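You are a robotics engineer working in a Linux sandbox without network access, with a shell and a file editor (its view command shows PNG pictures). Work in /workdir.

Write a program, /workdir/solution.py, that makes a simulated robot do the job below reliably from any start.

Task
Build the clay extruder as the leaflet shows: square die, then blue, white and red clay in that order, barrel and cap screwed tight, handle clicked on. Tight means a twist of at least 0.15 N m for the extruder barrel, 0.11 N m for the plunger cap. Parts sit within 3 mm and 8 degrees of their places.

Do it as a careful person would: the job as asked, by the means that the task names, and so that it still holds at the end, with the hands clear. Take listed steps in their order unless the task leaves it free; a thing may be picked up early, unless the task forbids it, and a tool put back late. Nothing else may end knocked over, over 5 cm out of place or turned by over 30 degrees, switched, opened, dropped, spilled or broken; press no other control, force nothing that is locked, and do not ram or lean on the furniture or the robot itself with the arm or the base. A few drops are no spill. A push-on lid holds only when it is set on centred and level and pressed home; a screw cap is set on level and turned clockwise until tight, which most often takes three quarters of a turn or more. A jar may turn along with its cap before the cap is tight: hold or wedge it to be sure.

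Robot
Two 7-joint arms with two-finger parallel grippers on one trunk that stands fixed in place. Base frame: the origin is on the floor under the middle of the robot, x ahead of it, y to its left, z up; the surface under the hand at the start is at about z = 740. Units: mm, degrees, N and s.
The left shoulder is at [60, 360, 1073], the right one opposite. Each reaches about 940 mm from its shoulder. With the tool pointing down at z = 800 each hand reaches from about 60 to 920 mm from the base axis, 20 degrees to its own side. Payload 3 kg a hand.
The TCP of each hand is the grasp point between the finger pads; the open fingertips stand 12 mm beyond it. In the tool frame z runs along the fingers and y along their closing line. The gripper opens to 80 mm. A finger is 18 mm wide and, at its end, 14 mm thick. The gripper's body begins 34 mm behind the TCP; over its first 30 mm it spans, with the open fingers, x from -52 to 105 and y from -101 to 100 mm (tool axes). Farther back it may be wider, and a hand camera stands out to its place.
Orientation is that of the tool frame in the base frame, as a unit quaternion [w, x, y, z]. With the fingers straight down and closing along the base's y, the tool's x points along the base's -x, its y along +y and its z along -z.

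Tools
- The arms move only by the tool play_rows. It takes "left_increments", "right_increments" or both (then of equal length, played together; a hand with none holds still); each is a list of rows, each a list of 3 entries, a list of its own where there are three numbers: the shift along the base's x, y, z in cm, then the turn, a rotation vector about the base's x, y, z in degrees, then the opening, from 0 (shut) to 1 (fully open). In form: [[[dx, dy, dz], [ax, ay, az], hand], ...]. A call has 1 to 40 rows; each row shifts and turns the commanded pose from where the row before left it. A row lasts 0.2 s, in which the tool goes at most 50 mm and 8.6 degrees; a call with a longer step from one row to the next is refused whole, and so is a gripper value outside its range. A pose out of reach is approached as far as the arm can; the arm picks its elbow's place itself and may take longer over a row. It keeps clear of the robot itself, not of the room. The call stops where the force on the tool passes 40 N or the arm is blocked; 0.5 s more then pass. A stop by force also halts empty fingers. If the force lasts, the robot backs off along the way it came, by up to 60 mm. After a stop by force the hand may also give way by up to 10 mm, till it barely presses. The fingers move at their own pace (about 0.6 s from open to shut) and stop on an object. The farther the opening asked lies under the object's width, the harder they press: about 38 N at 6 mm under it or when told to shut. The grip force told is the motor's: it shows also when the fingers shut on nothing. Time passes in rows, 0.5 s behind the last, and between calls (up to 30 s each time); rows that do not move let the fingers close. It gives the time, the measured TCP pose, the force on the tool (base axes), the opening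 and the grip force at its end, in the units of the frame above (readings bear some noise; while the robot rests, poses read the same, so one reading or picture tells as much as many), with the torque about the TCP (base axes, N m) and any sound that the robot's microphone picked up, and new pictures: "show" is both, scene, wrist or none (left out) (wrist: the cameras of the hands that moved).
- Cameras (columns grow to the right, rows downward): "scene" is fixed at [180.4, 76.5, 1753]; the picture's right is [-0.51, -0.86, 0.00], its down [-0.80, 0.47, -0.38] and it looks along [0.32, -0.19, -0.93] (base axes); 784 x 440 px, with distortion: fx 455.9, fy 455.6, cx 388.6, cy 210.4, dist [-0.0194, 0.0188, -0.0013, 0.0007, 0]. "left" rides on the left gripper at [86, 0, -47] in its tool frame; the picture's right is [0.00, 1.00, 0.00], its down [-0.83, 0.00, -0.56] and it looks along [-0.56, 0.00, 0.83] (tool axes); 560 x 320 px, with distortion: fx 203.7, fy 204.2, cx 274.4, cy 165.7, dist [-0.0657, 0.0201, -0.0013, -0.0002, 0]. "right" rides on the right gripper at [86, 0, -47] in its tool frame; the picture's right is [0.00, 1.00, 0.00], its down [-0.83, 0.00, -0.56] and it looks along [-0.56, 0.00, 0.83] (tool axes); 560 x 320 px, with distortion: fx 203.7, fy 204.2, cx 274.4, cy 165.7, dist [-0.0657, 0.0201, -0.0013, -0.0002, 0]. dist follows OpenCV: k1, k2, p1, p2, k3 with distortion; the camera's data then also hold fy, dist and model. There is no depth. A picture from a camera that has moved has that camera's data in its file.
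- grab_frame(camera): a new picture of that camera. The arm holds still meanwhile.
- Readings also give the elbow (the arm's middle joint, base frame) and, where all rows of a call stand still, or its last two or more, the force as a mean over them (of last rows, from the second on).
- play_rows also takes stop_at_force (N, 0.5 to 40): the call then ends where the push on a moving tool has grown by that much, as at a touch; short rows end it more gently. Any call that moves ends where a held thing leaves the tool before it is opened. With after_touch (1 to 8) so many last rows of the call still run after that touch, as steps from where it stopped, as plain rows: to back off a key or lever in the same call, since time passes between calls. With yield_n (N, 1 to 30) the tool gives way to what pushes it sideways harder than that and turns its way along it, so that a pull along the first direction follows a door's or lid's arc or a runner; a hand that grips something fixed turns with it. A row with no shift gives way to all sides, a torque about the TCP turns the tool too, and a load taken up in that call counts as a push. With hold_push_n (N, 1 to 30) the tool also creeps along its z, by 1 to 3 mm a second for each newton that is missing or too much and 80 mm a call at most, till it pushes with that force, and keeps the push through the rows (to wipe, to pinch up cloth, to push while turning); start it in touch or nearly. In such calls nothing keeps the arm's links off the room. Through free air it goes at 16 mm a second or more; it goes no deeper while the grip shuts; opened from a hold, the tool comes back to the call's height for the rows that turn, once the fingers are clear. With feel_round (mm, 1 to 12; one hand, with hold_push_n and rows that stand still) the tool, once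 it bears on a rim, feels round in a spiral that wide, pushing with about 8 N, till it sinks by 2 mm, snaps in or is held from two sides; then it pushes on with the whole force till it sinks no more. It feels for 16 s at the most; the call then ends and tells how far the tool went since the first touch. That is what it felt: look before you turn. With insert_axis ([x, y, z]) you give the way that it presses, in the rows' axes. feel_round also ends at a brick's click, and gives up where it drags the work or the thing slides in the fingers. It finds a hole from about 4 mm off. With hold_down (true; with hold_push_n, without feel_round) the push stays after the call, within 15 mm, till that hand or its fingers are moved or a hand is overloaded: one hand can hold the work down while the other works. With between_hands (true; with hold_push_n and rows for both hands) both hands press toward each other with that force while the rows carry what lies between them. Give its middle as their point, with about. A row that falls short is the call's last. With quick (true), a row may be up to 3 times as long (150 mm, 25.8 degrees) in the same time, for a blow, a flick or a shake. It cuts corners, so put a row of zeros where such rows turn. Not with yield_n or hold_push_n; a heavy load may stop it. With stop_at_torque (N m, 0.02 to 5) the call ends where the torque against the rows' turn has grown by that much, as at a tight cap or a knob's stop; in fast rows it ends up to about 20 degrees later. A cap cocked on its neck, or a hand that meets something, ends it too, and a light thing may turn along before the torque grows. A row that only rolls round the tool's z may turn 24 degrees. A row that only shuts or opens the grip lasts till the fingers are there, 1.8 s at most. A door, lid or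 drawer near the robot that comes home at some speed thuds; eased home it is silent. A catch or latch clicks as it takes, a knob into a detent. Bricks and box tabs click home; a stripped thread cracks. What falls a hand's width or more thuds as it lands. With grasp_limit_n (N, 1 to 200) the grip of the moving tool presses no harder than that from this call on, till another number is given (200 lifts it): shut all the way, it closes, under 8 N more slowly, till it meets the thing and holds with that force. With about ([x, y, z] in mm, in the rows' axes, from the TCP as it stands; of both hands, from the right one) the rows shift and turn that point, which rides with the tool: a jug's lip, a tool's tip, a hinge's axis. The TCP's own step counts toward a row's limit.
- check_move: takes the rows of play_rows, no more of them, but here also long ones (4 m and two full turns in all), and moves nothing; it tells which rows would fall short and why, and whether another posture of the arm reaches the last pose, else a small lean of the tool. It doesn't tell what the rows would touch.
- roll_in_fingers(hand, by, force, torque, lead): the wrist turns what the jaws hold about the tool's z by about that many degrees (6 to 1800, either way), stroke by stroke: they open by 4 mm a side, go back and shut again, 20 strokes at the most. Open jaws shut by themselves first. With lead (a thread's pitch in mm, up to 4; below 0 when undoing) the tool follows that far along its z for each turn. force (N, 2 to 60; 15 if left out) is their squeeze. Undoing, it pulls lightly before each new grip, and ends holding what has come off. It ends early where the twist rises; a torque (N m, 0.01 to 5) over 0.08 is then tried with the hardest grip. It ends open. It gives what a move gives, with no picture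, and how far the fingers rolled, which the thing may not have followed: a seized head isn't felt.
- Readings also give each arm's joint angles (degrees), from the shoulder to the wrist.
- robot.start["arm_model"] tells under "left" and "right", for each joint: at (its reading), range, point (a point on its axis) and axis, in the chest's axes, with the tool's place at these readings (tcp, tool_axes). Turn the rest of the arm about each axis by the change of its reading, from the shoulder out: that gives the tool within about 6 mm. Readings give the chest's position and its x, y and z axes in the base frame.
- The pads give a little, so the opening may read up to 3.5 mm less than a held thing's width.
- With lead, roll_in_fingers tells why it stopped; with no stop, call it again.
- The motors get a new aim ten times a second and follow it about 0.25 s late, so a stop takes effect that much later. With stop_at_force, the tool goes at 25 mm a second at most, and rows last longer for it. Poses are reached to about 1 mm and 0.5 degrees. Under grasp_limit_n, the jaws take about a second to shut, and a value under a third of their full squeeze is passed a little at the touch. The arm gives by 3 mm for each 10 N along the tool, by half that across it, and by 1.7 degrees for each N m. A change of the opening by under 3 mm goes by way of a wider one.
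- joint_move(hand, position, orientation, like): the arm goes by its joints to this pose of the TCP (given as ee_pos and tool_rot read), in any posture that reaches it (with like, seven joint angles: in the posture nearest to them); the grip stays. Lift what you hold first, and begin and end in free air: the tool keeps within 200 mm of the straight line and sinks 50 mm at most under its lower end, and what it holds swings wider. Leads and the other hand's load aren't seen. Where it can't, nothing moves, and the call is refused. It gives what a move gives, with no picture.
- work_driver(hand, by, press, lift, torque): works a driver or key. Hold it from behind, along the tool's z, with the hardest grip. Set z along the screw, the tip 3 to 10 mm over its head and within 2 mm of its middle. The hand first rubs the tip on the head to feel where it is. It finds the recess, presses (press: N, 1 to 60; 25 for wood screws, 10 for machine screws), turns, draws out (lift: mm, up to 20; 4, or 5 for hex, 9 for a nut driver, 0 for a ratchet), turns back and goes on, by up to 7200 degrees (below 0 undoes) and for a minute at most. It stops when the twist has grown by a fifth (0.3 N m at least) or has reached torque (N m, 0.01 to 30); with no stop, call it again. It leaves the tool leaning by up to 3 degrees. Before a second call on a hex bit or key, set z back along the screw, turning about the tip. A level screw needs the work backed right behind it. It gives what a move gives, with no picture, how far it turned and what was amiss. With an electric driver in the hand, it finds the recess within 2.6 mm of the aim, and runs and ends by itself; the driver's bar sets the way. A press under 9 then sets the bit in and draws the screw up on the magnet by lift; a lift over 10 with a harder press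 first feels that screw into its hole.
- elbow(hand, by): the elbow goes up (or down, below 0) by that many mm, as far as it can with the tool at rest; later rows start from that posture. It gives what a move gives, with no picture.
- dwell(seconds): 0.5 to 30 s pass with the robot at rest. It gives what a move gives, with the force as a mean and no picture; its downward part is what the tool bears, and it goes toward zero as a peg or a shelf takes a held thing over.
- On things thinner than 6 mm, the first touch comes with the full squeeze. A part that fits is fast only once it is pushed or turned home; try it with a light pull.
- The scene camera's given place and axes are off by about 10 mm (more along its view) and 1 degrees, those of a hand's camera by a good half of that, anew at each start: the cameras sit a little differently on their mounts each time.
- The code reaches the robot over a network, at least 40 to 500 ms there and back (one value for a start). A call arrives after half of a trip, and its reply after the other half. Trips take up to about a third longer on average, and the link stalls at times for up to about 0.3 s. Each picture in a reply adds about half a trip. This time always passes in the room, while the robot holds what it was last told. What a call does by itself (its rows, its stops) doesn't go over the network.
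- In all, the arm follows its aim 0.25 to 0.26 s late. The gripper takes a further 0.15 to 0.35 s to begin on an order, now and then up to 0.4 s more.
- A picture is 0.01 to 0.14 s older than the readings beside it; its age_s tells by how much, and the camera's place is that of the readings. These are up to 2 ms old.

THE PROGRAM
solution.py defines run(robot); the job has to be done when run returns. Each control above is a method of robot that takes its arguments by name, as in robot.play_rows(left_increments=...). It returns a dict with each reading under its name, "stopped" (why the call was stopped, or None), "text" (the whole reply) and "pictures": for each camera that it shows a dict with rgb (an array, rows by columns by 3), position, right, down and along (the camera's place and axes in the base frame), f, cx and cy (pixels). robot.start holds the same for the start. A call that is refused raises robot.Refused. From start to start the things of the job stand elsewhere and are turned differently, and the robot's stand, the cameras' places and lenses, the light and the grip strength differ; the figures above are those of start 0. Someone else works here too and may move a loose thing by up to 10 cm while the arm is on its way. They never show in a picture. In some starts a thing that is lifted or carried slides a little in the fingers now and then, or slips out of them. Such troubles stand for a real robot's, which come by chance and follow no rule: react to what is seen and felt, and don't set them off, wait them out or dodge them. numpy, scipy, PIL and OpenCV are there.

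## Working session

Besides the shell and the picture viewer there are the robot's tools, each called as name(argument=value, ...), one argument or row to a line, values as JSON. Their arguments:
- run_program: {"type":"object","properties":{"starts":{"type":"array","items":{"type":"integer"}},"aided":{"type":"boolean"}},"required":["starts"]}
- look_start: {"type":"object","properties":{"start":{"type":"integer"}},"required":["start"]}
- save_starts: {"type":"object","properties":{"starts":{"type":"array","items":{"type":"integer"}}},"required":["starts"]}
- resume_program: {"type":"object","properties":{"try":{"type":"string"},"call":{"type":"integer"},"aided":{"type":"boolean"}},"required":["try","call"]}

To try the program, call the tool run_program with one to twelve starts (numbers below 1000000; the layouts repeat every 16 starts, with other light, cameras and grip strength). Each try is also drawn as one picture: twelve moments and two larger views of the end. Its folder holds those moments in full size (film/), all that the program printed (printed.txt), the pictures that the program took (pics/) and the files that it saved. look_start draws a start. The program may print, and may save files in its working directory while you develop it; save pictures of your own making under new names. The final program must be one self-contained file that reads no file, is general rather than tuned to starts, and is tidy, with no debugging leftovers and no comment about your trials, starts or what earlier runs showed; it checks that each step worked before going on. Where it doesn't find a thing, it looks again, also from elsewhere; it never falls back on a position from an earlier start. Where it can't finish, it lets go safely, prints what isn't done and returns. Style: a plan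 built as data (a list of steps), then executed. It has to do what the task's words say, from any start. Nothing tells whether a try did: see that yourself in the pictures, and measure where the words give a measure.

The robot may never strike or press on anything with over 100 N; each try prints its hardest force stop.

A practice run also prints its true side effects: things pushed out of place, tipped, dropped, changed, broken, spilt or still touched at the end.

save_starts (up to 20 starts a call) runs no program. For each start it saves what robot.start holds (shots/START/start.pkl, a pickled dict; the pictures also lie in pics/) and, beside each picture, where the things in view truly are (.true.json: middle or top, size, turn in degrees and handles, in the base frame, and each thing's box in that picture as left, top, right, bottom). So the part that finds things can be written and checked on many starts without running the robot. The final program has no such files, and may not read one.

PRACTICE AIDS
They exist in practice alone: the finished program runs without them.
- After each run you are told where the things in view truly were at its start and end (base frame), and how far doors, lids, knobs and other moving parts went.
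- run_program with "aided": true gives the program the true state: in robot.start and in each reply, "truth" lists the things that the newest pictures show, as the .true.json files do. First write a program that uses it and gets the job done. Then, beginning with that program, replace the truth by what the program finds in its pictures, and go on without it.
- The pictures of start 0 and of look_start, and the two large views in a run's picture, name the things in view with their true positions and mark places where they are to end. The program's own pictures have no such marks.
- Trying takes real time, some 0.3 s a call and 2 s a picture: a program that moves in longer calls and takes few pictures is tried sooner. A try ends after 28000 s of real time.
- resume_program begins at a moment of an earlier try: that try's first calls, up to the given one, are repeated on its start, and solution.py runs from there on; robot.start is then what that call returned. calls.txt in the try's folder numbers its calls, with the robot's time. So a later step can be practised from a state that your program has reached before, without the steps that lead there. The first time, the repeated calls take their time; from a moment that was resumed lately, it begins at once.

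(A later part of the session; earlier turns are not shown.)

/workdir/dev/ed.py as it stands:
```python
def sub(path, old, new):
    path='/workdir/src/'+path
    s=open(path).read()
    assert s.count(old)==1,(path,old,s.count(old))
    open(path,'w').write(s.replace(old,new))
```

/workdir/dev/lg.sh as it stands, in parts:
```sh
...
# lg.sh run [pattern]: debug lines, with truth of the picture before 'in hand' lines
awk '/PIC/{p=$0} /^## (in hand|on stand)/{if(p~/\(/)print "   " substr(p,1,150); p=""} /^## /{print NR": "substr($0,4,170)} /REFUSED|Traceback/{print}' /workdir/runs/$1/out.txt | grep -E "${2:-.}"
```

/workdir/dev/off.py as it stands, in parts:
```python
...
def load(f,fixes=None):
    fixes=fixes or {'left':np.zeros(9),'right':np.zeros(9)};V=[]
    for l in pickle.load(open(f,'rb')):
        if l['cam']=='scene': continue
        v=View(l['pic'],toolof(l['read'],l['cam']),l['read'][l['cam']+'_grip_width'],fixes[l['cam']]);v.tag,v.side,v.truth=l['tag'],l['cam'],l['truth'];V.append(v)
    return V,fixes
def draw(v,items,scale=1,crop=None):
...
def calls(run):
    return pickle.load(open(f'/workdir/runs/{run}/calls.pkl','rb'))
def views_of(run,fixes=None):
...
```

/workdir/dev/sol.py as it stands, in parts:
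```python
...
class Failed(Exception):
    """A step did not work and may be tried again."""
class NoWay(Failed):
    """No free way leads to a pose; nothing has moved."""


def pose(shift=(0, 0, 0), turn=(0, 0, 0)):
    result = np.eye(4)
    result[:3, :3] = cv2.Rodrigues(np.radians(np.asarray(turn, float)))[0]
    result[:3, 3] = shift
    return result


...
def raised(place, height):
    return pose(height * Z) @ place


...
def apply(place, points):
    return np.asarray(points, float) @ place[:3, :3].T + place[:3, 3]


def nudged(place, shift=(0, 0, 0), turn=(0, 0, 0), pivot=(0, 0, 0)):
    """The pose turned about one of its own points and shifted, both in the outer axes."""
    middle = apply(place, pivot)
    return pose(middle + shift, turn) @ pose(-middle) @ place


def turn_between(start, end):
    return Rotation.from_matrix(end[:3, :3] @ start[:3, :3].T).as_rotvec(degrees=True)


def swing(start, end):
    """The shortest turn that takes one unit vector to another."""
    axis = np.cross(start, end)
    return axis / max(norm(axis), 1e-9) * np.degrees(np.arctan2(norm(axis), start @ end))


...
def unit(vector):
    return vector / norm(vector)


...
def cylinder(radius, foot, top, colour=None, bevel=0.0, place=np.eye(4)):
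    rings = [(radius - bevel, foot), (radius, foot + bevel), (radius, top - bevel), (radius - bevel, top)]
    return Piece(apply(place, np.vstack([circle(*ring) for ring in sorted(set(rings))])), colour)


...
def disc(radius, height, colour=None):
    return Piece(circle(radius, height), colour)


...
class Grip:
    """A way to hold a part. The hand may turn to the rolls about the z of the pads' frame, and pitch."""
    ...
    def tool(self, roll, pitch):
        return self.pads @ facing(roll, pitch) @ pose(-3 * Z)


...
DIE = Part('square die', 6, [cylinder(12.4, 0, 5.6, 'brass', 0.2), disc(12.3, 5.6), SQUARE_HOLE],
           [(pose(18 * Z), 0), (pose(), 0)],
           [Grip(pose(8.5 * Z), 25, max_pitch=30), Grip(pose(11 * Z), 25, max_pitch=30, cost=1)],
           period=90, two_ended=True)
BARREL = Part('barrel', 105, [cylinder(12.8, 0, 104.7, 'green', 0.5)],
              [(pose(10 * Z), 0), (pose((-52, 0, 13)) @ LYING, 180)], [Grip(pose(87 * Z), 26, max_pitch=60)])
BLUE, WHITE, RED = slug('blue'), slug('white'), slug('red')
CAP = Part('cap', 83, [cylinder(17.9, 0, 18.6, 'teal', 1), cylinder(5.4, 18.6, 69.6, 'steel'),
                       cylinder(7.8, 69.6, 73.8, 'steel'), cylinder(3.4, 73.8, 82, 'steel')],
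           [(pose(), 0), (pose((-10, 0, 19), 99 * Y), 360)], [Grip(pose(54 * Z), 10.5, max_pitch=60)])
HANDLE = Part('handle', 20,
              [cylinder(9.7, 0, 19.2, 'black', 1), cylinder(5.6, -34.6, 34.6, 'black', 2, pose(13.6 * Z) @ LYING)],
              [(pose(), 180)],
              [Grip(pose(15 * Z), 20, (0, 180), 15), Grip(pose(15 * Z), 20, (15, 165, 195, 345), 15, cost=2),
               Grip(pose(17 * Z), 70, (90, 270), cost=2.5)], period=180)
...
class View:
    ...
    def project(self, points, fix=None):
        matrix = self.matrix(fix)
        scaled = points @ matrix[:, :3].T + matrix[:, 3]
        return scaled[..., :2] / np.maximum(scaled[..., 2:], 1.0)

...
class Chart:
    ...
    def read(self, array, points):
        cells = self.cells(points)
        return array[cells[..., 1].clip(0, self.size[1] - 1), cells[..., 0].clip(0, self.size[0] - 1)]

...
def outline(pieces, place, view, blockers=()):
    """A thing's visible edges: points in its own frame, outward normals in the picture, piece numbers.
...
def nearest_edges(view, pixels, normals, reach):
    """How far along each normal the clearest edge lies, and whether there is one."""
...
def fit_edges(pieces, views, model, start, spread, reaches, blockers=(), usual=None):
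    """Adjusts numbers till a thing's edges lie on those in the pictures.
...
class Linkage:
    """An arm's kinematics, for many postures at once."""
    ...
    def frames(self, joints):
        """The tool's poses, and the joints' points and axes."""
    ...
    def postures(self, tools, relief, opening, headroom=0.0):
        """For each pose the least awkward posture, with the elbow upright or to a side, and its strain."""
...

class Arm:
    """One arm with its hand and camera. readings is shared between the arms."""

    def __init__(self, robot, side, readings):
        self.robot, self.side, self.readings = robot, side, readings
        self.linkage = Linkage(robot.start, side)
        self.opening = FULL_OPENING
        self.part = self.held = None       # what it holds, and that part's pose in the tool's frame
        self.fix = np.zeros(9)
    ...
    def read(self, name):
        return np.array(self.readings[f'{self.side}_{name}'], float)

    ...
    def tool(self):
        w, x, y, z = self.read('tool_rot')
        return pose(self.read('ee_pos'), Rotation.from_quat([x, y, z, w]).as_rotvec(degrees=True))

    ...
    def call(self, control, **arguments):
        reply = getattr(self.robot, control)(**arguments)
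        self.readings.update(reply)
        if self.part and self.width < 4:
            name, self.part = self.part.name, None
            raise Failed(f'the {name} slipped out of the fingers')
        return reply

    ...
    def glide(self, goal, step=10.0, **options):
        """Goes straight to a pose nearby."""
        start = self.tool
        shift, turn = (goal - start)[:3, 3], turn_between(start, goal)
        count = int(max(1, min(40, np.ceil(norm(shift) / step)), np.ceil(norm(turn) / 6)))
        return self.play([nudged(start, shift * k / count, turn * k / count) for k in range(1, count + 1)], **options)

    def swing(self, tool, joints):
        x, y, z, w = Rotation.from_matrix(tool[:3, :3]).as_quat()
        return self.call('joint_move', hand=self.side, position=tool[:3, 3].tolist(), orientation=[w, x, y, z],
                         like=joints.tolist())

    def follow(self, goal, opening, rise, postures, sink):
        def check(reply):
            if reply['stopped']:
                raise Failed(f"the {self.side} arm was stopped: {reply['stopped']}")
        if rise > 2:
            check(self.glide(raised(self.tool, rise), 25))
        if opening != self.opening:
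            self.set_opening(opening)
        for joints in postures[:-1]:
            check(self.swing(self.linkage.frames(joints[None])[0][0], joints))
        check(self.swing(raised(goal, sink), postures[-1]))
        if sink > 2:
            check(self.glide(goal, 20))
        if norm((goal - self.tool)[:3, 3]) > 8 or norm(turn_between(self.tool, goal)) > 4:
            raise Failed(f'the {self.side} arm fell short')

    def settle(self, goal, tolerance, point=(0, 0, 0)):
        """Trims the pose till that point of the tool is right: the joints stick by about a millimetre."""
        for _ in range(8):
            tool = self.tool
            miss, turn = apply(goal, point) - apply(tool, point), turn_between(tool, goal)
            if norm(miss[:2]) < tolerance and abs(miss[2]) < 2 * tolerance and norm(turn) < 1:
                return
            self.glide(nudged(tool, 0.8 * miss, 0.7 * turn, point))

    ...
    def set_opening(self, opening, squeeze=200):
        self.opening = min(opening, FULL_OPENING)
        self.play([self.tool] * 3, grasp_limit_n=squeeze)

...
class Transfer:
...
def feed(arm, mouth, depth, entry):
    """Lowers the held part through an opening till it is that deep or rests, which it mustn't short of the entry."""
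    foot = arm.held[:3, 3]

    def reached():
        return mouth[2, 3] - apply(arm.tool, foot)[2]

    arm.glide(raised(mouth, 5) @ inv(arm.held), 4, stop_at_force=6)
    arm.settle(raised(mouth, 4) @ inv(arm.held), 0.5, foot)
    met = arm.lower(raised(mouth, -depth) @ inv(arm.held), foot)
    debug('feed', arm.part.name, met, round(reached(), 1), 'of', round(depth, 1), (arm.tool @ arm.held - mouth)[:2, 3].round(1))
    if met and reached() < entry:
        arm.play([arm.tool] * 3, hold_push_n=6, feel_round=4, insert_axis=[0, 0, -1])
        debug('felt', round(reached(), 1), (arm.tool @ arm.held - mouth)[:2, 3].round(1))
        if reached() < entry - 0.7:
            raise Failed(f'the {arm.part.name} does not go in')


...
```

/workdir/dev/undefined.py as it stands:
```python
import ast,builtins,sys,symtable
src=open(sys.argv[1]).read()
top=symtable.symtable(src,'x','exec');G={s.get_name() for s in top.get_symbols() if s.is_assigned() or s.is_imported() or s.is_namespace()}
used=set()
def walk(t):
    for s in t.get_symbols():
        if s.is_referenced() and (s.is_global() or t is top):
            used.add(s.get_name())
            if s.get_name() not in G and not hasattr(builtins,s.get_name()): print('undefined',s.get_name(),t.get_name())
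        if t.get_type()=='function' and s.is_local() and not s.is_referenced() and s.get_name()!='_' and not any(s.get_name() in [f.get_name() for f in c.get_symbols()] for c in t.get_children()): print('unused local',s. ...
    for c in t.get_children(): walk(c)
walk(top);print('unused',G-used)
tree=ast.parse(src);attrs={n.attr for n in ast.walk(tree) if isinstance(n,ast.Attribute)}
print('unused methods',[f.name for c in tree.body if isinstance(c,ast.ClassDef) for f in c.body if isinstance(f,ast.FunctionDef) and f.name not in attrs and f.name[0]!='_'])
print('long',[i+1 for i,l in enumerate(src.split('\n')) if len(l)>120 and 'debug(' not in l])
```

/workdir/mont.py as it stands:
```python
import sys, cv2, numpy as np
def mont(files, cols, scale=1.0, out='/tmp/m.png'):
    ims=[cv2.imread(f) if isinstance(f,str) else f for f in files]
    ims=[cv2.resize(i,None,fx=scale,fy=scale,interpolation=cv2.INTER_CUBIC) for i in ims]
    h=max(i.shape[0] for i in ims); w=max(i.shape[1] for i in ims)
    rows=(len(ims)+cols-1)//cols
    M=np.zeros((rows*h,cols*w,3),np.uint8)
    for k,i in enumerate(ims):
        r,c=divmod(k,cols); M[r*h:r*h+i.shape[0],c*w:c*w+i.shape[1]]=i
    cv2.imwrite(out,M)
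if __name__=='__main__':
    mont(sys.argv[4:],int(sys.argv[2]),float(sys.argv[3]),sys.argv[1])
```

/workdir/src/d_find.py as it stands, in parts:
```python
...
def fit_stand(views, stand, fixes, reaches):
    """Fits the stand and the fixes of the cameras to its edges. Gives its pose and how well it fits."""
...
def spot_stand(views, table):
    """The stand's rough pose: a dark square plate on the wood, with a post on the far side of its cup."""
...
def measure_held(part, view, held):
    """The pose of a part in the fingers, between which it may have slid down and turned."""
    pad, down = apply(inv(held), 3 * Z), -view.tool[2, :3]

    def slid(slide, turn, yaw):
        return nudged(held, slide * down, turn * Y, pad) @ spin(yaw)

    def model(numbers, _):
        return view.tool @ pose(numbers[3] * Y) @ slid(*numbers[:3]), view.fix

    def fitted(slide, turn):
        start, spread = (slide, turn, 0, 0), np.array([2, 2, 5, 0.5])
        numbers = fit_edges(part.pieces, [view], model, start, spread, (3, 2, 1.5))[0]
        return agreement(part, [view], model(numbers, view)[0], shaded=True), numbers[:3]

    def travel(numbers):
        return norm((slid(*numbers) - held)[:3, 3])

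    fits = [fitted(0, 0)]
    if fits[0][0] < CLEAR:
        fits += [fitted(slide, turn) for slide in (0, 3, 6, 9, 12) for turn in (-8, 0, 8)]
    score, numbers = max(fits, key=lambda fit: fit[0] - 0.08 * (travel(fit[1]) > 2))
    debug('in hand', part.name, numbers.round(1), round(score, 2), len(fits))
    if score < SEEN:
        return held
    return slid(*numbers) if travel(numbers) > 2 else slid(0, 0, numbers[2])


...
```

```bash
cd /workdir/dev && cat > t19.py <<'E'
from off import *
import glob,os
np.set_printoptions(linewidth=200,suppress=True)
for run in sys.argv[1:]:
    L=calls(run);last=dict(L[0][2]);seen=set()
    for i,(n,k,r,t) in enumerate(L):
        if isinstance(r,tuple):
            s=k['hand'];lk=Linkage(L[0][2],s);a=np.array(last[s+'_joint angles']);b=np.array(k['like'])
            key=tuple((b[:6]/8).round())
            if key in seen: continue
            seen.add(key)
            P=lk.frames(np.linspace(a,b,30))[0][:,:3,3];u=unit(P[-1]-P[0]);d=P-P[0]
            print(run,i,s,np.round(P[0]),a.round(),'->',np.round(P[-1]),b.round(),'dev',round(norm(d-np.outer(d@u,u),axis=1).max()),'sink',round(min(P[0,2],P[-1,2])-P[:,2].min()))
        elif n not in('grab_frame','check_move'): last.update(r)
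E
python t19.py 020_start41 020_start34 020_start39 020_start47 019_start35; python - <<'E'
from off import *
L=calls('020_start41');m=L[0][2]['arm_model']
print(m['left']['range'],m['right']['range'],np.round(m['left']['point']))
E
```

```text
020_start41 272 right [ 440. -311.  877.] [  2.   2. -10. 152.  60.  54.  32.] -> [560. -87. 938.] [  21.   13.    0.  128.   69.   45. -124.] dev 25 sink 0
020_start41 273 right [ 440. -311.  877.] [  2.   2. -10. 152.  60.  54.  32.] -> [560. -87. 958.] [  20.   10.    0.  128.   67.   46. -121.] dev 25 sink 0
020_start34 119 left [816. 104. 907.] [ 24.  55.   0.  62. -34.  60. -88.] -> [ 571. -208.  905.] [42. 53.  0. 64. 32. 68. 73.] dev 24 sink 21
020_start34 120 left [816. 104. 907.] [ 24.  55.   0.  62. -34.  60. -88.] -> [ 571. -208.  895.] [42. 53.  0. 65. 33. 68. 72.] dev 24 sink 16
020_start34 121 left [816. 104. 907.] [ 24.  55.   0.  62. -34.  60. -88.] -> [ 571. -208.  890.] [42. 51.  0. 70. 34. 61. 76.] dev 23 sink 13
020_start34 124 left [817. 104. 922.] [ 24.  54.   1.  62. -34.  61. -88.] -> [ 571. -129.  920.] [38. 55.  0. 55. 20. 92. 41.] dev 22 sink 20
020_start34 126 left [817. 104. 922.] [ 24.  54.   1.  62. -34.  61. -88.] -> [ 511. -169.  890.] [43. 51.  0. 67. 23. 83. 43.] dev 26 sink 9
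020_start39 60 left [764. 163. 907.] [12. 48. -1. 71. 24. 70. 64.] -> [ 760. -130.  907.] [  36.   60.    0.   55.  -12.   44. -152.] dev 24 sink 12
020_start39 61 left [764. 163. 907.] [12. 48. -1. 71. 24. 70. 64.] -> [ 760. -130.  900.] [  36.   61.    0.   55.  -12.   44. -152.] dev 25 sink 8
019_start35 50 right [ 430. -348. 1079.] [  2. -32.   0. 149.   0.  64.   2.] -> [521. 237. 882.] [ 52.  50.   0.  71.  -0.  59. -43.] dev 134 sink 0
[[-164.0, 164.0], [-99.0, 99.0], [-164.0, 164.0], [6.0, 174.0], [-164.0, 164.0], [-33.0, 179.0], [-209.0, 119.0]] [[-164.0, 164.0], [-99.0, 99.0], [-164.0, 164.0], [6.0, 174.0], [-164.0, 164.0], [-33.0, 179.0], [-209.0, 119.0]] [[ 60. 360.   0.]
 [ 60. 360.   0.]
 [ 12. 368. 312.]
 [ 90. 346. 325.]
 [442. 250. 177.]
 [442. 250. 177.]
 [526. 228.  70.]]
```

```bash
cd /workdir/dev && cat > t20.py <<'E'
from off import *
import glob,os
np.set_printoptions(linewidth=220,suppress=True)
R=[]
for p in sorted(glob.glob('/workdir/runs/0[12]*/calls.pkl')):
    run=p.split('/')[-2]
    if run<'017': continue
    L=calls(run);last=dict(L[0][2]);lk={s:Linkage(L[0][2],s) for s in('left','right')}
    for i,(n,k,r,t) in enumerate(L):
        if n=='joint_move':
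            s=k['hand'];a=np.array(last[s+'_joint angles']);b=np.array(k['like']);sg=1 if s=='left' else -1;o='right' if s=='left' else 'left'
            T,P,A=lk[s].frames(b[None])
            R.append(dict(run=run,i=i,s=s,a=a,b=b,ok=not isinstance(r,tuple),tcp=T[0,:3,3]*(1,sg,1),wr=P[0,5]*(1,sg,1),el=P[0,3]*(1,sg,1),got=None if isinstance(r,tuple) else np.array(r[s+'_joint angles']),other=np.array(last[o+'_ee_pos'])))
        if not isinstance(r,tuple) and n not in('grab_frame','check_move'): last.update(r)
pickle.dump(R,open('/tmp/jm.pkl','wb'))
R.sort(key=lambda d:d['wr'][1]);seen=set();c=0
for d in R:
    key=(d['ok'],*(d['wr']/15).round())
    if key in seen: continue
    seen.add(key);c+=1
    if c<34: print(d['ok'],d['s'][0],'wr',d['wr'].round(),'tcp',d['tcp'].round(),'el',d['el'].round(),d['b'].round(),'' if d['got'] is None else abs(d['got']-d['b']).max().round(),d['other'].round())
print(len(R),np.percentile([abs(d['got']-d['b']).max() for d in R if d['ok']],[50,90,99,100]))
E
python t20.py
```

```text
False l wr [ 431. -214. 1000.] tcp [ 478. -288.  793.] el [ 233.   93. 1146.] [57. 62.  0. 61.  0. 56. 86.]  [ 429. -349. 1080.]
False l wr [ 431. -214. 1016.] tcp [ 478. -288.  809.] el [ 232.   95. 1155.] [57. 61.  0. 62.  0. 57. 62.]  [ 430. -349. 1080.]
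False r wr [ 467. -167. 1089.] tcp [ 521. -237.  882.] el [ 240.  127. 1215.] [52. 50.  0. 71. -0. 59. 92.]  [ 430.  349. 1080.]
True r wr [ 464. -145. 1079.] tcp [ 521. -236.  882.] el [ 238.  137. 1232.] [ 51.  46.   0.  79.   7.  50. -48.] 2.0 [ 430.  349. 1080.]
True r wr [ 479. -139. 1089.] tcp [ 536. -206.  882.] el [ 244.  141. 1232.] [ 50.  46.   0.  77.  -0.  57. -33.] 1.0 [ 430.  349. 1080.]
True r wr [ 451. -137. 1044.] tcp [ 506. -206.  837.] el [ 237.  135. 1230.] [ 52.  47.   0.  84.  -0.  50. -40.] 1.0 [ 430.  348. 1079.]
True r wr [ 514. -127. 1089.] tcp [ 574. -192.  882.] el [ 261.  145. 1215.] [47. 50.  0. 71. -0. 59. 74.] 0.0 [ 430.  349. 1080.]
True r wr [ 369. -123.  999.] tcp [ 416. -197.  792.] el [ 207.  130. 1252.] [ 57.  42.   0. 100.   0.  38. -27.] 1.0 [ 430.  350. 1080.]
True r wr [ 369. -122. 1044.] tcp [ 417. -196.  837.] el [ 198.  144. 1276.] [ 57.  37.   0. 101.   0.  42. -25.] 2.0 [ 430.  349. 1080.]
True r wr [ 383. -115. 1089.] tcp [ 416. -197.  882.] el [ 233.  187. 1290.] [ 38.  35.  22. 101. -17.  48. -13.] 0.0 [ 430.  349. 1080.]
False l wr [ 550. -104. 1102.] tcp [ 511. -169.  890.] el [ 276.  156. 1209.] [43. 51.  0. 67. 23. 83. 43.]  [ 430. -349. 1080.]
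False l wr [ 550. -103. 1107.] tcp [ 511. -169.  895.] el [ 275.  157. 1211.] [43. 50.  0. 67. 23. 83. 43.]  [ 430. -349. 1080.]
True l wr [ 537. -100. 1128.] tcp [511. -90. 905.] el [ 265.  163. 1234.] [44. 46.  0. 72.  3. 92.  5.] 1.0 [ 430. -349. 1080.]
True l wr [ 578.  -99. 1102.] tcp [ 686. -147.  911.] el [ 290.  156. 1182.] [ 42.  56.   0.  58. -15.  60.  69.] 0.0 [ 430. -349. 1080.]
False l wr [ 569.  -92. 1088.] tcp [ 571. -208.  895.] el [ 286.  159. 1195.] [42. 53.  0. 65. 33. 68. 72.]  [ 430. -349. 1080.]
False l wr [ 555.  -89. 1080.] tcp [ 571. -208.  890.] el [ 280.  160. 1208.] [42. 51.  0. 70. 34. 61. 76.]  [ 430. -349. 1080.]
True r wr [ 536.  -88. 1090.] tcp [ 600. -149.  883.] el [ 269.  163. 1229.] [ 43.  47.   0.  76.  -0.  57. -55.] 2.0 [ 430.  349. 1080.]
True l wr [ 588.  -75. 1093.] tcp [581. -91. 869.] el [ 295.  167. 1191.] [39. 54.  0. 63.  5. 85. 12.] 1.0 [ 430. -349. 1080.]
True l wr [ 573.  -74. 1084.] tcp [ 684. -140.  899.] el [ 288.  167. 1205.] [ 40.  52.   0.  68. -13.  49.  47.] 2.0 [ 431. -348. 1080.]
True l wr [ 509.  -68. 1119.] tcp [ 569. -129.  911.] el [ 247.  182. 1272.] [  44.   38.    0.   87.    1.   55. -125.] 2.0 [ 430. -349. 1079.]
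True l wr [ 471.  -67. 1103.] tcp [554. -93. 895.] el [ 231.  183. 1287.] [ 46.  34.   0.  96. -21.  55. -68.] 3.0 [ 431. -348. 1080.]
False l wr [ 609.  -66. 1123.] tcp [ 571. -129.  910.] el [ 302.  172. 1184.] [38. 55.  0. 56. 20. 91. 41.]  [ 430. -349. 1080.]
False l wr [ 609.  -66. 1133.] tcp [ 571. -129.  920.] el [ 302.  173. 1187.] [38. 55.  0. 55. 20. 92. 41.]  [ 430. -349. 1080.]
True l wr [ 627.  -66. 1088.] tcp [ 750. -125.  909.] el [ 316.  168. 1139.] [  37.   64.    0.   46.  -12.   57. -138.] 3.0 [ 431. -349. 1080.]
True l wr [ 467.  -61. 1102.] tcp [549. -87. 894.] el [ 228.  186. 1292.] [ 46.  33.   0.  98. -21.  54. -68.] 2.0 [ 430. -349. 1080.]
True l wr [ 549.  -60. 1139.] tcp [560. -86. 916.] el [ 265.  184. 1257.] [41. 41.  0. 78.  4. 77. 12.] 1.0 [ 430. -349. 1080.]
True l wr [ 554.  -59. 1129.] tcp [565. -85. 906.] el [ 269.  182. 1250.] [40. 43.  0. 78.  4. 77. 12.] 2.0 [ 430. -349. 1080.]
True r wr [ 543.  -57. 1090.] tcp [ 610. -114.  883.] el [ 270.  179. 1245.] [ 41.  43.   0.  82.  -0.  55. -80.] 2.0 [ 430.  349. 1080.]
True l wr [ 627.  -56. 1073.] tcp [ 748. -132.  899.] el [ 316.  172. 1148.] [  36.   62.    0.   51.   -6.   51. -160.] 2.0 [ 430. -349. 1080.]
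True l wr [ 554.  -56. 1148.] tcp [566. -82. 925.] el [ 266.  187. 1258.] [40. 41.  0. 78.  4. 78. 12.] 1.0 [ 430. -350. 1080.]
True l wr [ 557.  -51. 1137.] tcp [569. -77. 913.] el [ 269.  187. 1255.] [40. 41.  0. 78.  4. 77. 12.] 2.0 [ 431. -349. 1080.]
False l wr [ 624.  -51. 1068.] tcp [ 760. -130.  907.] el [ 315.  174. 1157.] [  36.   60.    0.   55.  -12.   44. -152.]  [ 430. -349. 1080.]
True l wr [ 631.  -47. 1083.] tcp [ 753. -122.  909.] el [ 317.  177. 1157.] [  36.   60.    0.   53.   -6.   51. -162.] 2.0 [ 431. -349. 1080.]
976 [ 1.06059039  3.4         6.86293106 10.5       ]
```

```bash
cd /workdir/dev && cat > t21.py <<'E'
from off import *
np.set_printoptions(linewidth=220,suppress=True)
R=pickle.load(open('/tmp/jm.pkl','rb'));L={};out=[]
for d in R:
    if d['run'] not in L: L[d['run']]=calls(d['run'])
    l=L[d['run']];s=d['s'];j=d['i']-1
    while isinstance(l[j][2],tuple) or s+'_grip_width' not in l[j][2]: j-=1
    w=l[j][2][s+'_grip_width'];f=l[j][2][s+'_gripper_force']
    if f>3 and w>4:
        lk=Linkage(l[0][2],s);T=lk.frames(np.linspace(d['a'],d['b'],30))[0]
        up=T[0,:3,:3].T@Z;t=np.degrees(np.arccos(np.clip((T[:,:3,:3]@up)[:,2],-1,1)))
        out.append((round(t.max()-t[-1]),round(t.max()),d['ok'],d['run'][:3],d['run'][9:],d['i'],s[0],(d['b']-d['a']).round().tolist()))
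for o in sorted(out)[-32:]: print(o)
E
python t21.py
```

```text
(0, 1, True, '018', '47', 278, 'r', [44.0, -6.0, 0.0, -15.0, 8.0, 21.0, -2.0])
(0, 1, True, '020', '39', 293, 'r', [-0.0, -27.0, -1.0, 39.0, -13.0, -7.0, 31.0])
(0, 1, True, '020', '41', 120, 'r', [-9.0, -26.0, -3.0, 41.0, 2.0, -16.0, -12.0])
(0, 90, False, '020', '41', 272, 'r', [18.0, 10.0, 10.0, -24.0, 9.0, -9.0, -156.0])
(0, 90, False, '020', '41', 273, 'r', [18.0, 8.0, 10.0, -23.0, 7.0, -8.0, -153.0])
(0, 90, False, '020', '41', 300, 'r', [30.0, 9.0, 0.0, -23.0, 11.0, -10.0, -155.0])
(0, 90, False, '020', '41', 301, 'r', [29.0, 7.0, 0.0, -22.0, 9.0, -9.0, -152.0])
(0, 90, False, '020', '41', 330, 'r', [28.0, 9.0, 2.0, -22.0, 12.0, -10.0, -155.0])
(0, 90, False, '020', '41', 331, 'r', [28.0, 7.0, 2.0, -22.0, 10.0, -9.0, -152.0])
(0, 90, True, '019', '35', 176, 'r', [21.0, -6.0, -1.0, 2.0, 12.0, -7.0, -164.0])
(0, 90, True, '020', '41', 360, 'r', [3.0, 57.0, -9.0, -88.0, 67.0, 63.0, -133.0])
(1, 1, True, '019', '47', 59, 'r', [-8.0, -15.0, -22.0, 21.0, 16.0, -9.0, -48.0])
(1, 1, True, '020', '39', 122, 'l', [13.0, 8.0, -1.0, -12.0, 16.0, -0.0, -38.0])
(1, 1, True, '020', '47', 61, 'r', [-8.0, -15.0, -23.0, 22.0, 16.0, -10.0, -44.0])
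(2, 2, True, '019', '47', 148, 'l', [31.0, 26.0, -22.0, -40.0, 6.0, 15.0, 9.0])
(2, 2, True, '020', '34', 174, 'l', [12.0, -11.0, 1.0, 19.0, 2.0, -8.0, -214.0])
(2, 3, True, '020', '39', 62, 'l', [28.0, 6.0, 1.0, -8.0, -19.0, 15.0, -52.0])
(4, 5, True, '020', '34', 269, 'r', [31.0, -30.0, -1.0, 34.0, -39.0, 4.0, 93.0])
(7, 8, True, '020', '34', 394, 'r', [5.0, 2.0, 4.0, -3.0, -45.0, -8.0, 112.0])
(10, 10, True, '020', '34', 128, 'l', [20.0, -8.0, -1.0, 10.0, 37.0, 30.0, 93.0])
(12, 12, True, '020', '39', 360, 'r', [-13.0, 11.0, -1.0, -21.0, 35.0, 10.0, -165.0])
(19, 19, False, '020', '34', 124, 'l', [14.0, 1.0, -1.0, -7.0, 54.0, 30.0, 130.0])
(19, 19, False, '020', '34', 125, 'l', [14.0, 2.0, -1.0, -6.0, 54.0, 29.0, 129.0])
(20, 20, False, '020', '34', 126, 'l', [20.0, -3.0, -1.0, 5.0, 56.0, 21.0, 131.0])
(20, 20, False, '020', '34', 127, 'l', [20.0, -3.0, -1.0, 5.0, 56.0, 22.0, 132.0])
(20, 20, True, '020', '41', 332, 'r', [42.0, -4.0, 2.0, 5.0, -135.0, -11.0, -67.0])
(28, 28, False, '020', '34', 119, 'l', [18.0, -2.0, -0.0, 3.0, 66.0, 8.0, 161.0])
(28, 28, False, '020', '34', 120, 'l', [18.0, -1.0, -0.0, 3.0, 67.0, 7.0, 160.0])
(30, 30, False, '020', '34', 121, 'l', [18.0, -4.0, -0.0, 8.0, 68.0, 1.0, 164.0])
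(30, 30, False, '020', '34', 122, 'l', [18.0, -4.0, -0.0, 8.0, 68.0, 1.0, 164.0])
(30, 30, False, '020', '39', 60, 'l', [25.0, 13.0, 1.0, -16.0, -36.0, -26.0, -216.0])
(30, 30, False, '020', '39', 61, 'l', [25.0, 13.0, 1.0, -16.0, -36.0, -26.0, -216.0])
```

```bash
cd /workdir/dev && cat > cal.py <<'E'
from off import *
import os
def calibrated(run):
    f=f'/tmp/cal_{run}.pkl'
    if not os.path.exists(f):
        L,V,fx=views_of(run);S=V[:9];C=V[9:19];fixes=[fx['right'],fx['left']]
        st,score=spot_stand(S,740.);st,_=fit_stand(S,st,fixes,(5,4,3,2))
        for k in range(1,len(C)+1): st,_=fit_stand(S+C[:k],st,fixes,(6,3))
        st,fit=fit_stand(S+C,st,fixes,(3,2,1.5,1.5));pickle.dump((st,fx),open(f,'wb'))
    st,fx=pickle.load(open(f,'rb'));L,V,fx=views_of(run,fx);return L,V,st
NAMES={'square die':DIE,'extruder barrel':BARREL,'plunger cap':CAP,'tee handle':HANDLE,'clay slug':WHITE}
def in_hand(run):
    L,V,st=calibrated(run);out=[]
    for v in V:
        if v.width<30 or 66<v.width<72:
            t=[t for t in v.truth if t['name'] in NAMES and norm(np.array(t['centre'])[:2]-v.tool[:2,3])<45 and abs(t['centre'][2]-v.tool[2,3])<50]
            if t:
                t=min(t,key=lambda t:norm(t['centre']-v.tool[:3,3]));p=NAMES[t['name']]
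                if t['tilt'] in(0,1,179,180): out.append((v,p,pose(t['centre'],t['yaw']*Z)@pose(-p.middle)))
    return out
E
cat > t22.py <<'E'
from cal import *
ims=[]
for run in ('020_start34','020_start39','020_start47'):
    for v,p,pl in in_hand(run):
        if p in(BARREL,CAP):
            im=draw(v,[(p.pieces,pl)],2)[130:640,420:690].copy();cv2.putText(im,f'{run[-2:]} {v.n} {v.side}',(5,20),0,.6,(255,255,255));ims.append(im)
mont(ims[:5],5,1)
E
python t22.py
```

```text
(no output)
```

View /tmp/m.png

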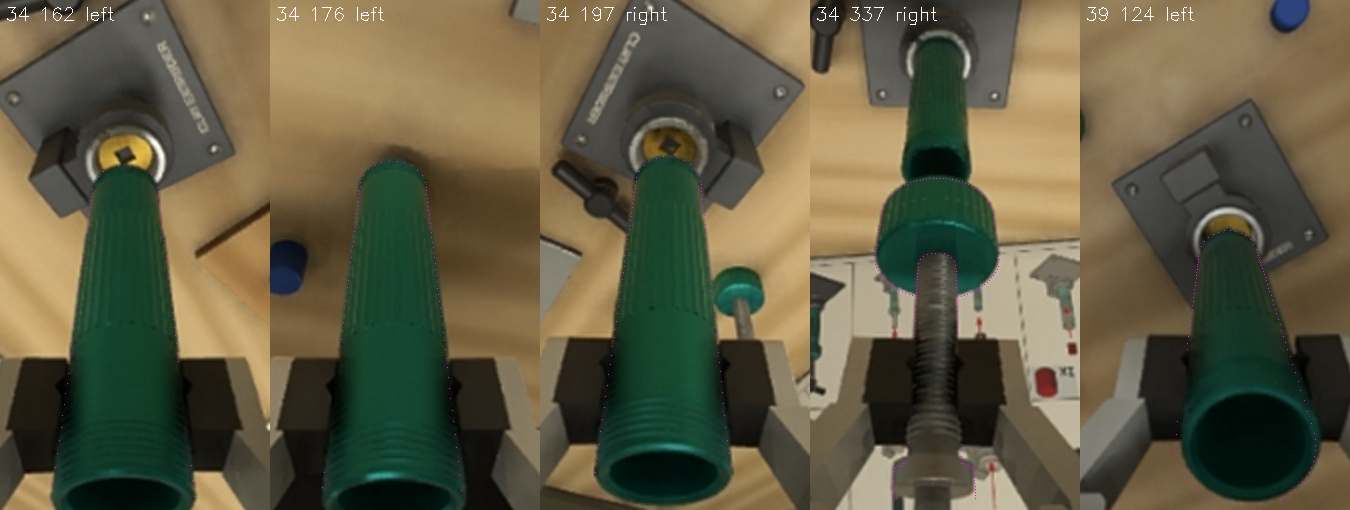

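```bash
cd /workdir/dev && python - <<'E'
from ed import sub
sub('e_motion.py','''    def swing(self, tool, joints):
        x, y, z, w = Rotation.from_matrix(tool[:3, :3]).as_quat()
        return self.call('joint_move', hand=self.side, position=tool[:3, 3].tolist(), orientation=[w, x, y, z],
                         like=joints.tolist())
''','''    def swing(self, joints, tool=None, halvings=3):
        """Goes to a posture by the joints. With a load, a swing that is refused is tried in halves."""
        tool = self.linkage.frames(joints[None])[0][0] if tool is None else tool
        x, y, z, w = Rotation.from_matrix(tool[:3, :3]).as_quat()
        try:
            self.unhindered(self.call('joint_move', hand=self.side, position=tool[:3, 3].tolist(),
                                      orientation=[w, x, y, z], like=joints.tolist()))
        except self.robot.Refused:
            if not (self.part and halvings):
                raise
            self.swing((self.read('joint angles') + joints) / 2, None, halvings - 1)
            self.swing(joints, tool, halvings - 1)

    def unhindered(self, reply):
        if reply['stopped']:
            raise Failed(f"the {self.side} arm was stopped: {reply['stopped']}")
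''')
s=open('/workdir/src/e_motion.py').read()
a,b=s.index('    def follow('),s.index('    def settle(')
s=s[:a]+'''    def follow(self, goal, opening, rise, postures, sink):
        if rise > 2:
            self.unhindered(self.glide(raised(self.tool, rise), 25))
        if opening != self.opening:
            self.set_opening(opening)
        for joints in postures[:-1]:
            self.swing(joints)
        self.swing(postures[-1], raised(goal, sink))
        if sink > 2:
            self.unhindered(self.glide(goal, 20))
        if norm((goal - self.tool)[:3, 3]) > 8 or norm(turn_between(self.tool, goal)) > 4:
            raise Failed(f'the {self.side} arm fell short')

'''+s[b:]
open('/workdir/src/e_motion.py','w').write(s)
sub('e_motion.py','''"""No free way leads to a pose; nothing has moved."""''' if 0 else '''class Arm:''','''class Arm:''')
sub('a_geometry.py','''"""No free way leads to a pose; nothing has moved."""''','''"""No free way leads to a pose."""''')
sub('b_things.py',"[cylinder(12.8, 0, 104.7, 'green', 0.5)],","[cylinder(12.8, 0, 104.7, 'green', 0.5), disc(10.3, 104.7)],")
sub('d_find.py',"nudged(held, slide * down, turn * Y, pad)","nudged(held, max(slide, 0) * down, turn * Y, pad)")
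sub('g_handle.py','''    if met and reached() < entry:
''','''    if met and (touched := reached()) < entry:
''')
sub('g_handle.py',"if reached() < entry - 0.7:","if reached() < min(entry - 0.7, touched + 2.5):")
E
sh build.sh; cat > t23.py <<'E'
from cal import *
import sol
np.set_printoptions(linewidth=220,suppress=True)
D=[x for run in ('018_start32','018_start47','019_start35','020_start34','020_start39','020_start47','020_start41') for x in in_hand(run)]
for r in (9.9,10.3,10.7,11.1):
    o=[]
    for v,p,pl in D:
        if p is BARREL:
            n,f=fit_edges(p.pieces[:1],[v],lambda n,_:(nudged(pl,n[:3]),v.fix),np.zeros(3),np.array([.3,.3,.3]),(2,1.5));q=nudged(pl,n[:3])
            P,N,_=outline([disc(r,104.7)],q,v)
            if len(P)>5:
                off,w=nearest_edges(v,v.project(apply(q,P)),N,2);o.append((np.median(off),w.mean()))
    print(r,np.round(o,1).T.tolist())
for v,p,pl in D:
    if p in (BARREL,CAP): print(v.side[0],v.n,end=' ');measure_held(p,v,inv(v.tool)@pl)
E
python t23.py
```

```text
9.9 [[0.6, 0.0, -0.3, 0.1, -0.1, -0.7, 0.1, -0.7], [0.6, 0.3, 0.0, 0.0, 0.2, 0.9, 0.1, 0.0]]
10.3 [[0.2, -0.3, 0.2, -0.2, -0.0, -0.4, -0.2, -0.7], [0.6, 0.3, 0.0, 0.0, 0.2, 0.7, 0.2, 0.3]]
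10.7 [[-0.2, -0.5, 0.3, -0.4, -0.0, -0.8, -0.2, 1.3], [0.6, 0.3, 0.0, 0.0, 0.3, 0.6, 0.2, 0.7]]
11.1 [[0.2, -0.8, 0.0, -0.5, -0.0, -1.6, 0.1, 0.9], [0.9, 0.4, 0.0, 0.0, 0.3, 0.6, 0.2, 0.9]]
l 94 ## in hand barrel [-0.1 -0.2  0.3] 0.83 1
r 226 ## in hand cap [ 1.3  0.  -1.7] 0.79 1
r 223 ## in hand barrel [ 2.2 -0.6  3.1] 0.69 16
r 123 ## in hand barrel [ 0.8 -0.7  0.5] 0.73 1
r 334 ## in hand cap [0.9 0.3 4.1] 0.88 1
l 162 ## in hand barrel [ 1.2 -0.3 -1.3] 0.84 16
l 176 ## in hand barrel [ 1.9 -0.2  3.2] 0.68 16
r 197 ## in hand barrel [2.6 1.2 4.3] 0.63 16
r 337 ## in hand cap [ 1.1 -0.2  2.1] 0.91 1
l 124 ## in hand barrel [2.2 0.3 1.5] 0.64 16
r 294 ## in hand cap [ 1.  -1.5 -0.4] 0.76 1
l 151 ## in hand barrel [ 2.6 -0.5 -1.5] 0.69 16
r 291 ## in hand cap [ 0.5 -0.  -3.2] 0.81 1
r 122 ## in hand barrel [0.9 0.2 0.8] 0.71 1
r 392 ## in hand cap [ 0.4 -0.4  4.7] 0.8 1
```

```bash
cd /workdir/dev && python - <<'E'
from ed import sub
sub('b_things.py',"[cylinder(12.8, 0, 104.7, 'green', 0.5), disc(10.3, 104.7)],","[cylinder(12.8, 0, 104.7, 'green', 0.5)],")
sub('b_things.py',"Grip(pose(87 * Z), 26","Grip(pose(93 * Z), 26")
sub('d_find.py',"0.08 * (travel(fit[1]) > 2))","0.08 * (travel(fit[1]) > 3))")
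sub('d_find.py',"if travel(numbers) > 2 else","if travel(numbers) > 3 else")
E
sh build.sh dev; python undefined.py sol.py | grep -v 'unused local'; cat > res.py <<'E'
# res.py run...: short verdict from the last truth seen is not available unaided; prints troubles and key numbers
import sys,re
for r in sys.argv[1:]:
    t=open(f'/workdir/runs/{r}/out.txt').read().split('\n');o=[]
    for l in t:
        if l.startswith('## '):
            w=l[3:].split()
            if w[0]=='TROUBLE': o.append('\n  !'+l[11:110]+'\n  ')
            elif w[0]=='way': o.append(f'{w[1]}:{re.search(r"(right|left) ([0-9.]+) pitch ([0-9]+)",l).expand(r"\1 c\2 p\3").replace("right","R").replace("left","L")}')
            elif w[0]=='felt': o.append('felt')
            elif w[0]=='STUCK': o.append('STUCK')
            elif w[0]=='bore': o.append(l[8:].replace('  ',' '))
            elif w[0]=='hole': o.append('hole'+w[1])
            elif w[0]=='on': o.append('z'+l.split(']')[0].split()[-1]+'/'+w[-1])
            elif w[0]=='roll': o.append('r'+w[-2])
            elif w[0]=='tighten': o.append('T'+(re.search(r'row (\d+)',l) or [0,'-'])[1])
            elif w[0]=='pull': o.append('pull'+w[1])
            elif w[0]=='in':
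                n=[float(x) for x in l.split('[')[1].split(']')[0].split()]
                if n[0]>3 or abs(n[1])>3 or float(w[-2])<.55: o.append(f'(slid {n[0]} {n[1]} {w[-2]})')
        elif 'Traceback' in l: o.append('CRASH')
    print(r,'refused',sum('REFUSED' in l for l in t),'\n  ',' '.join(o))
E
python res.py 020_start47
```

```text
unused {'run'}
unused methods []
long [223, 693, 1183, 1187, 1286, 1297, 1374, 1423]
020_start47 refused 0 
   square:R c1.8 p0 hole0.97 handle:R c5.2 p0 barrel:L c0.5 p7 z2.5/0.89 r902.0 z-2.4/0.89 blue:R c0.4 p0 [-1.41 -0.34 0.75] white:R c0.0 p0 [-0.55 -0.15 0.29] red:R c0.2 p0 [-0.85 0.41 0.33] cap:R c0.3 p0 z3.2/0.88 r920.0 r2.0 z-1.1/0.88 T12 handle:R c0.2 p0 pull0.0 z-2./0.99
```

run_program(
  starts=[40,45,46,33],
  aided=true,
)

```text
start 40: the program ran to its end; ended at 692 s after 366 calls; force stops 0; side effects: none; picture: runs/021_start40/film.png
truly, at the start (base frame, mm): square die middle [491.0, 202.0, 761.0], turned -86.0 degrees; clay slug middle [662.0, -210.0, 750.0], turned 50.0 degrees; clay slug middle [384.0, -205.0, 750.0], turned 36.0 degrees; clay slug middle [609.0, 2.0, 750.0], turned 25.0 degrees; extruder barrel middle [577.0, 120.0, 802.0], turned -86.0 degrees; plunger cap middle [663.0, -73.0, 781.0], turned 137.0 degrees; tee handle middle [749.0, -274.0, 750.0], turned 109.0 degrees; leaf rod middle [525.0, 288.0, 763.0], turned -103.0 degrees; triangle die middle [495.0, 145.0, 761.0], turned -86.0 degrees; leaf rod middle [600.0, 347.0, 763.0], turned -91.0 degrees; leaf rod middle [525.0, 347.0, 763.0], turned -80.0 degrees; die board middle [535.0, 147.0, 755.0], turned -86.0 degrees; small tile middle [525.0, -300.0, 743.0], turned -90.0 degrees; round die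 middle [498.0, 88.0, 761.0], turned -86.0 degrees; filler rod middle [605.0, 406.0, 763.0], turned -90.0 degrees; filler rod middle [525.0, 406.0, 763.0], turned -97.0 degrees
truly, at the end (base frame, mm): square die middle [560.0, -80.0, 785.0], turned -93.0 degrees; clay slug middle [560.0, -79.0, 798.0], turned 54.0 degrees; clay slug middle [559.0, -80.0, 818.0], turned 45.0 degrees; clay slug middle [560.0, -80.0, 838.0], turned 20.0 degrees; extruder barrel middle [560.0, -80.0, 840.0], turned -104.0 degrees; plunger cap middle [560.0, -80.0, 925.0], turned 135.0 degrees; tee handle middle [560.0, -80.0, 967.0], turned 90.0 degrees; leaf rod middle [525.0, 347.0, 763.0], turned -80.0 degrees; filler rod middle [525.0, 406.0, 763.0], turned -97.0 degrees; leaf rod middle [525.0, 288.0, 763.0], turned -103.0 degrees; small tile middle [525.0, -300.0, 743.0], turned -90.0 degrees; leaf rod middle [600.0, 347.0, 763.0], turned -91.0 degrees; filler rod middle [605.0, 406.0, 763.0], turned -90.0 degrees; clay work tile middle [565.0, 405.0, 743.0], turned -90.0 degrees; filler rod middle [605.0, 463.0, 763.0], turned -91.0 degrees; triangle die middle [495.0, 145.0, 761.0], turned -86.0 degrees
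calls 366 real 541 cpu 51

start 45: the program ran to its end; ended at 852 s after 314 calls; force stops 0; side effects: none; picture: runs/021_start45/film.png
truly, at the start (base frame, mm): square die middle [608.0, 196.0, 761.0], turned -91.0 degrees; clay slug middle [506.0, -38.0, 750.0], turned -71.0 degrees; clay slug middle [779.0, -172.0, 750.0], turned -132.0 degrees; clay slug middle [692.0, -145.0, 750.0], turned 128.0 degrees; extruder barrel middle [686.0, 108.0, 802.0], turned -91.0 degrees; plunger cap middle [725.0, -92.0, 781.0], turned 21.0 degrees; tee handle middle [736.0, -292.0, 750.0], turned -30.0 degrees; small tile middle [575.0, -250.0, 743.0], turned -90.0 degrees; leaf rod middle [575.0, 338.0, 763.0], turned -103.0 degrees; triangle die middle [607.0, 139.0, 761.0], turned -91.0 degrees; leaf rod middle [650.0, 397.0, 763.0], turned -91.0 degrees; leaf rod middle [575.0, 397.0, 763.0], turned -80.0 degrees; die board middle [647.0, 139.0, 755.0], turned -91.0 degrees; round die middle [606.0, 82.0, 761.0], turned -91.0 degrees; filler rod middle [575.0, 456.0, 763.0], turned -97.0 degrees; filler rod middle [655.0, 456.0, 763.0], turned -90.0 degrees
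truly, at the end (base frame, mm): square die middle [610.0, -30.0, 785.0], turned -91.0 degrees; clay slug middle [610.0, -30.0, 798.0], turned -93.0 degrees; clay slug middle [609.0, -30.0, 818.0], turned -140.0 degrees; clay slug middle [609.0, -30.0, 838.0], turned 144.0 degrees; extruder barrel middle [610.0, -30.0, 840.0], turned -111.0 degrees; plunger cap middle [610.0, -30.0, 925.0], turned 30.0 degrees; tee handle middle [610.0, -30.0, 967.0], turned -90.0 degrees; leaf rod middle [575.0, 338.0, 763.0], turned -103.0 degrees; leaf rod middle [575.0, 397.0, 763.0], turned -80.0 degrees; filler rod middle [575.0, 456.0, 763.0], turned -97.0 degrees; small tile middle [575.0, -250.0, 743.0], turned -90.0 degrees; filler rod middle [575.0, 513.0, 763.0], turned -85.0 degrees; leaf rod middle [650.0, 397.0, 763.0], turned -91.0 degrees; clay work tile middle [615.0, 455.0, 743.0], turned -90.0 degrees; filler rod middle [655.0, 456.0, 763.0], turned -90.0 degrees; filler rod middle [575.0, 570.0, 763.0], turned -102.0 degrees
calls 314 real 599 cpu 47

start 46: the program ran to its end; ended at 433 s after 177 calls; force stops 0; side effects: none; picture: runs/021_start46/film.png
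truly, at the start (base frame, mm): square die middle [560.0, 221.0, 761.0], turned -95.0 degrees; clay slug middle [813.0, -39.0, 750.0], turned -21.0 degrees; clay slug middle [718.0, -403.0, 750.0], turned -7.0 degrees; clay slug middle [662.0, -126.0, 750.0], turned 91.0 degrees; extruder barrel middle [632.0, 128.0, 802.0], turned -95.0 degrees; plunger cap middle [808.0, -144.0, 781.0], turned 153.0 degrees; tee handle middle [813.0, -244.0, 750.0], turned 73.0 degrees; triangle die middle [555.0, 164.0, 761.0], turned -95.0 degrees; die board middle [595.0, 161.0, 755.0], turned -95.0 degrees; round die middle [550.0, 108.0, 761.0], turned -95.0 degrees; leaf rod middle [675.0, 338.0, 763.0], turned -103.0 degrees; leaf rod middle [675.0, 397.0, 763.0], turned -80.0 degrees; small tile middle [675.0, -250.0, 743.0], turned -90.0 degrees; filler rod middle [675.0, 456.0, 763.0], turned -97.0 degrees; leaf rod middle [750.0, 397.0, 763.0], turned -91.0 degrees; clay work tile middle [715.0, 455.0, 743.0], turned -90.0 degrees
truly, at the end (base frame, mm): square die middle [710.0, -29.0, 785.0], turned -93.0 degrees; clay slug middle [813.0, -39.0, 750.0], turned -21.0 degrees; clay slug middle [718.0, -403.0, 750.0], turned -7.0 degrees; clay slug middle [662.0, -126.0, 750.0], turned 91.0 degrees; extruder barrel middle [710.0, -30.0, 840.0], turned -107.0 degrees; plunger cap middle [808.0, -144.0, 781.0], turned 153.0 degrees; tee handle middle [813.0, -244.0, 750.0], turned 73.0 degrees; triangle die middle [555.0, 164.0, 761.0], turned -95.0 degrees; leaf rod middle [675.0, 338.0, 763.0], turned -103.0 degrees; leaf rod middle [675.0, 397.0, 763.0], turned -80.0 degrees; filler rod middle [675.0, 456.0, 763.0], turned -97.0 degrees; round die middle [550.0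, 108.0, 761.0], turned -95.0 degrees; die board middle [595.0, 161.0, 755.0], turned -95.0 degrees; small tile middle [675.0, -250.0, 743.0], turned -90.0 degrees; filler rod middle [675.0, 513.0, 763.0], turned -85.0 degrees
drop in the blue clay: the blue clay lies where it cannot be gripped
drop in the blue clay: the blue clay lies where it cannot be gripped
drop in the blue clay: the blue clay lies where it cannot be gripped
drop in the blue clay: the blue clay lies where it cannot be gripped
drop in the blue clay: the blue clay lies where it cannot be gripped
drop in the blue clay: the blue clay lies where it cannot be gripped
Not done: drop in the blue clay; drop in the white clay; drop in the red clay; screw the cap on; tighten the cap; click the handle on
calls 177 real 351 cpu 68

start 33: the program ran to its end; ended at 726 s after 335 calls; force stops 0; side effects: none; picture: runs/021_start33/film.png
truly, at the start (base frame, mm): square die middle [571.0, 251.0, 761.0], turned -89.0 degrees; clay slug middle [553.0, -64.0, 753.0], turned -156.0 degrees; clay slug middle [717.0, -77.0, 750.0], turned -53.0 degrees; clay slug middle [641.0, -130.0, 750.0], turned -26.0 degrees; extruder barrel middle [653.0, 166.0, 802.0], turned -89.0 degrees; plunger cap middle [569.0, 69.0, 781.0], turned -80.0 degrees; tee handle middle [677.0, -283.0, 750.0], turned 167.0 degrees; leaf rod middle [575.0, 338.0, 763.0], turned -103.0 degrees; triangle die middle [573.0, 194.0, 761.0], turned -89.0 degrees; leaf rod middle [575.0, 397.0, 763.0], turned -80.0 degrees; leaf rod middle [650.0, 397.0, 763.0], turned -91.0 degrees; die board middle [613.0, 195.0, 755.0], turned -89.0 degrees; round die middle [574.0, 137.0, 761.0], turned -89.0 degrees; filler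 rod middle [575.0, 456.0, 763.0], turned -97.0 degrees; filler rod middle [655.0, 456.0, 763.0], turned -90.0 degrees; clay work tile middle [615.0, 455.0, 743.0], turned -90.0 degrees
truly, at the end (base frame, mm): extruder barrel middle [610.0, -30.0, 840.0], turned -107.0 degrees; plunger cap middle [610.0, -30.0, 925.0], turned -86.0 degrees; tee handle middle [610.0, -30.0, 967.0], turned 89.0 degrees; leaf rod middle [575.0, 338.0, 763.0], turned -103.0 degrees; leaf rod middle [575.0, 397.0, 763.0], turned -80.0 degrees; filler rod middle [575.0, 456.0, 763.0], turned -97.0 degrees; small tile middle [575.0, -250.0, 743.0], turned -90.0 degrees; triangle die middle [573.0, 194.0, 761.0], turned -89.0 degrees; filler rod middle [575.0, 513.0, 763.0], turned -85.0 degrees; leaf rod middle [650.0, 397.0, 763.0], turned -91.0 degrees; clay work tile middle [615.0, 455.0, 743.0], turned -90.0 degrees; filler rod middle [655.0, 456.0, 763.0], turned -90.0 degrees; round die middle [574.0, 137.0, 761.0], turned -89.0 degrees; die board middle [613.0, 195.0, 755.0], turned -89.0 degrees; filler rod middle [655.0, 513.0, 763.0], turned -91.0 degrees; filler rod middle [655.0, 570.0, 763.0], turned -93.0 degrees
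calls 335 real 534 cpu 48
```

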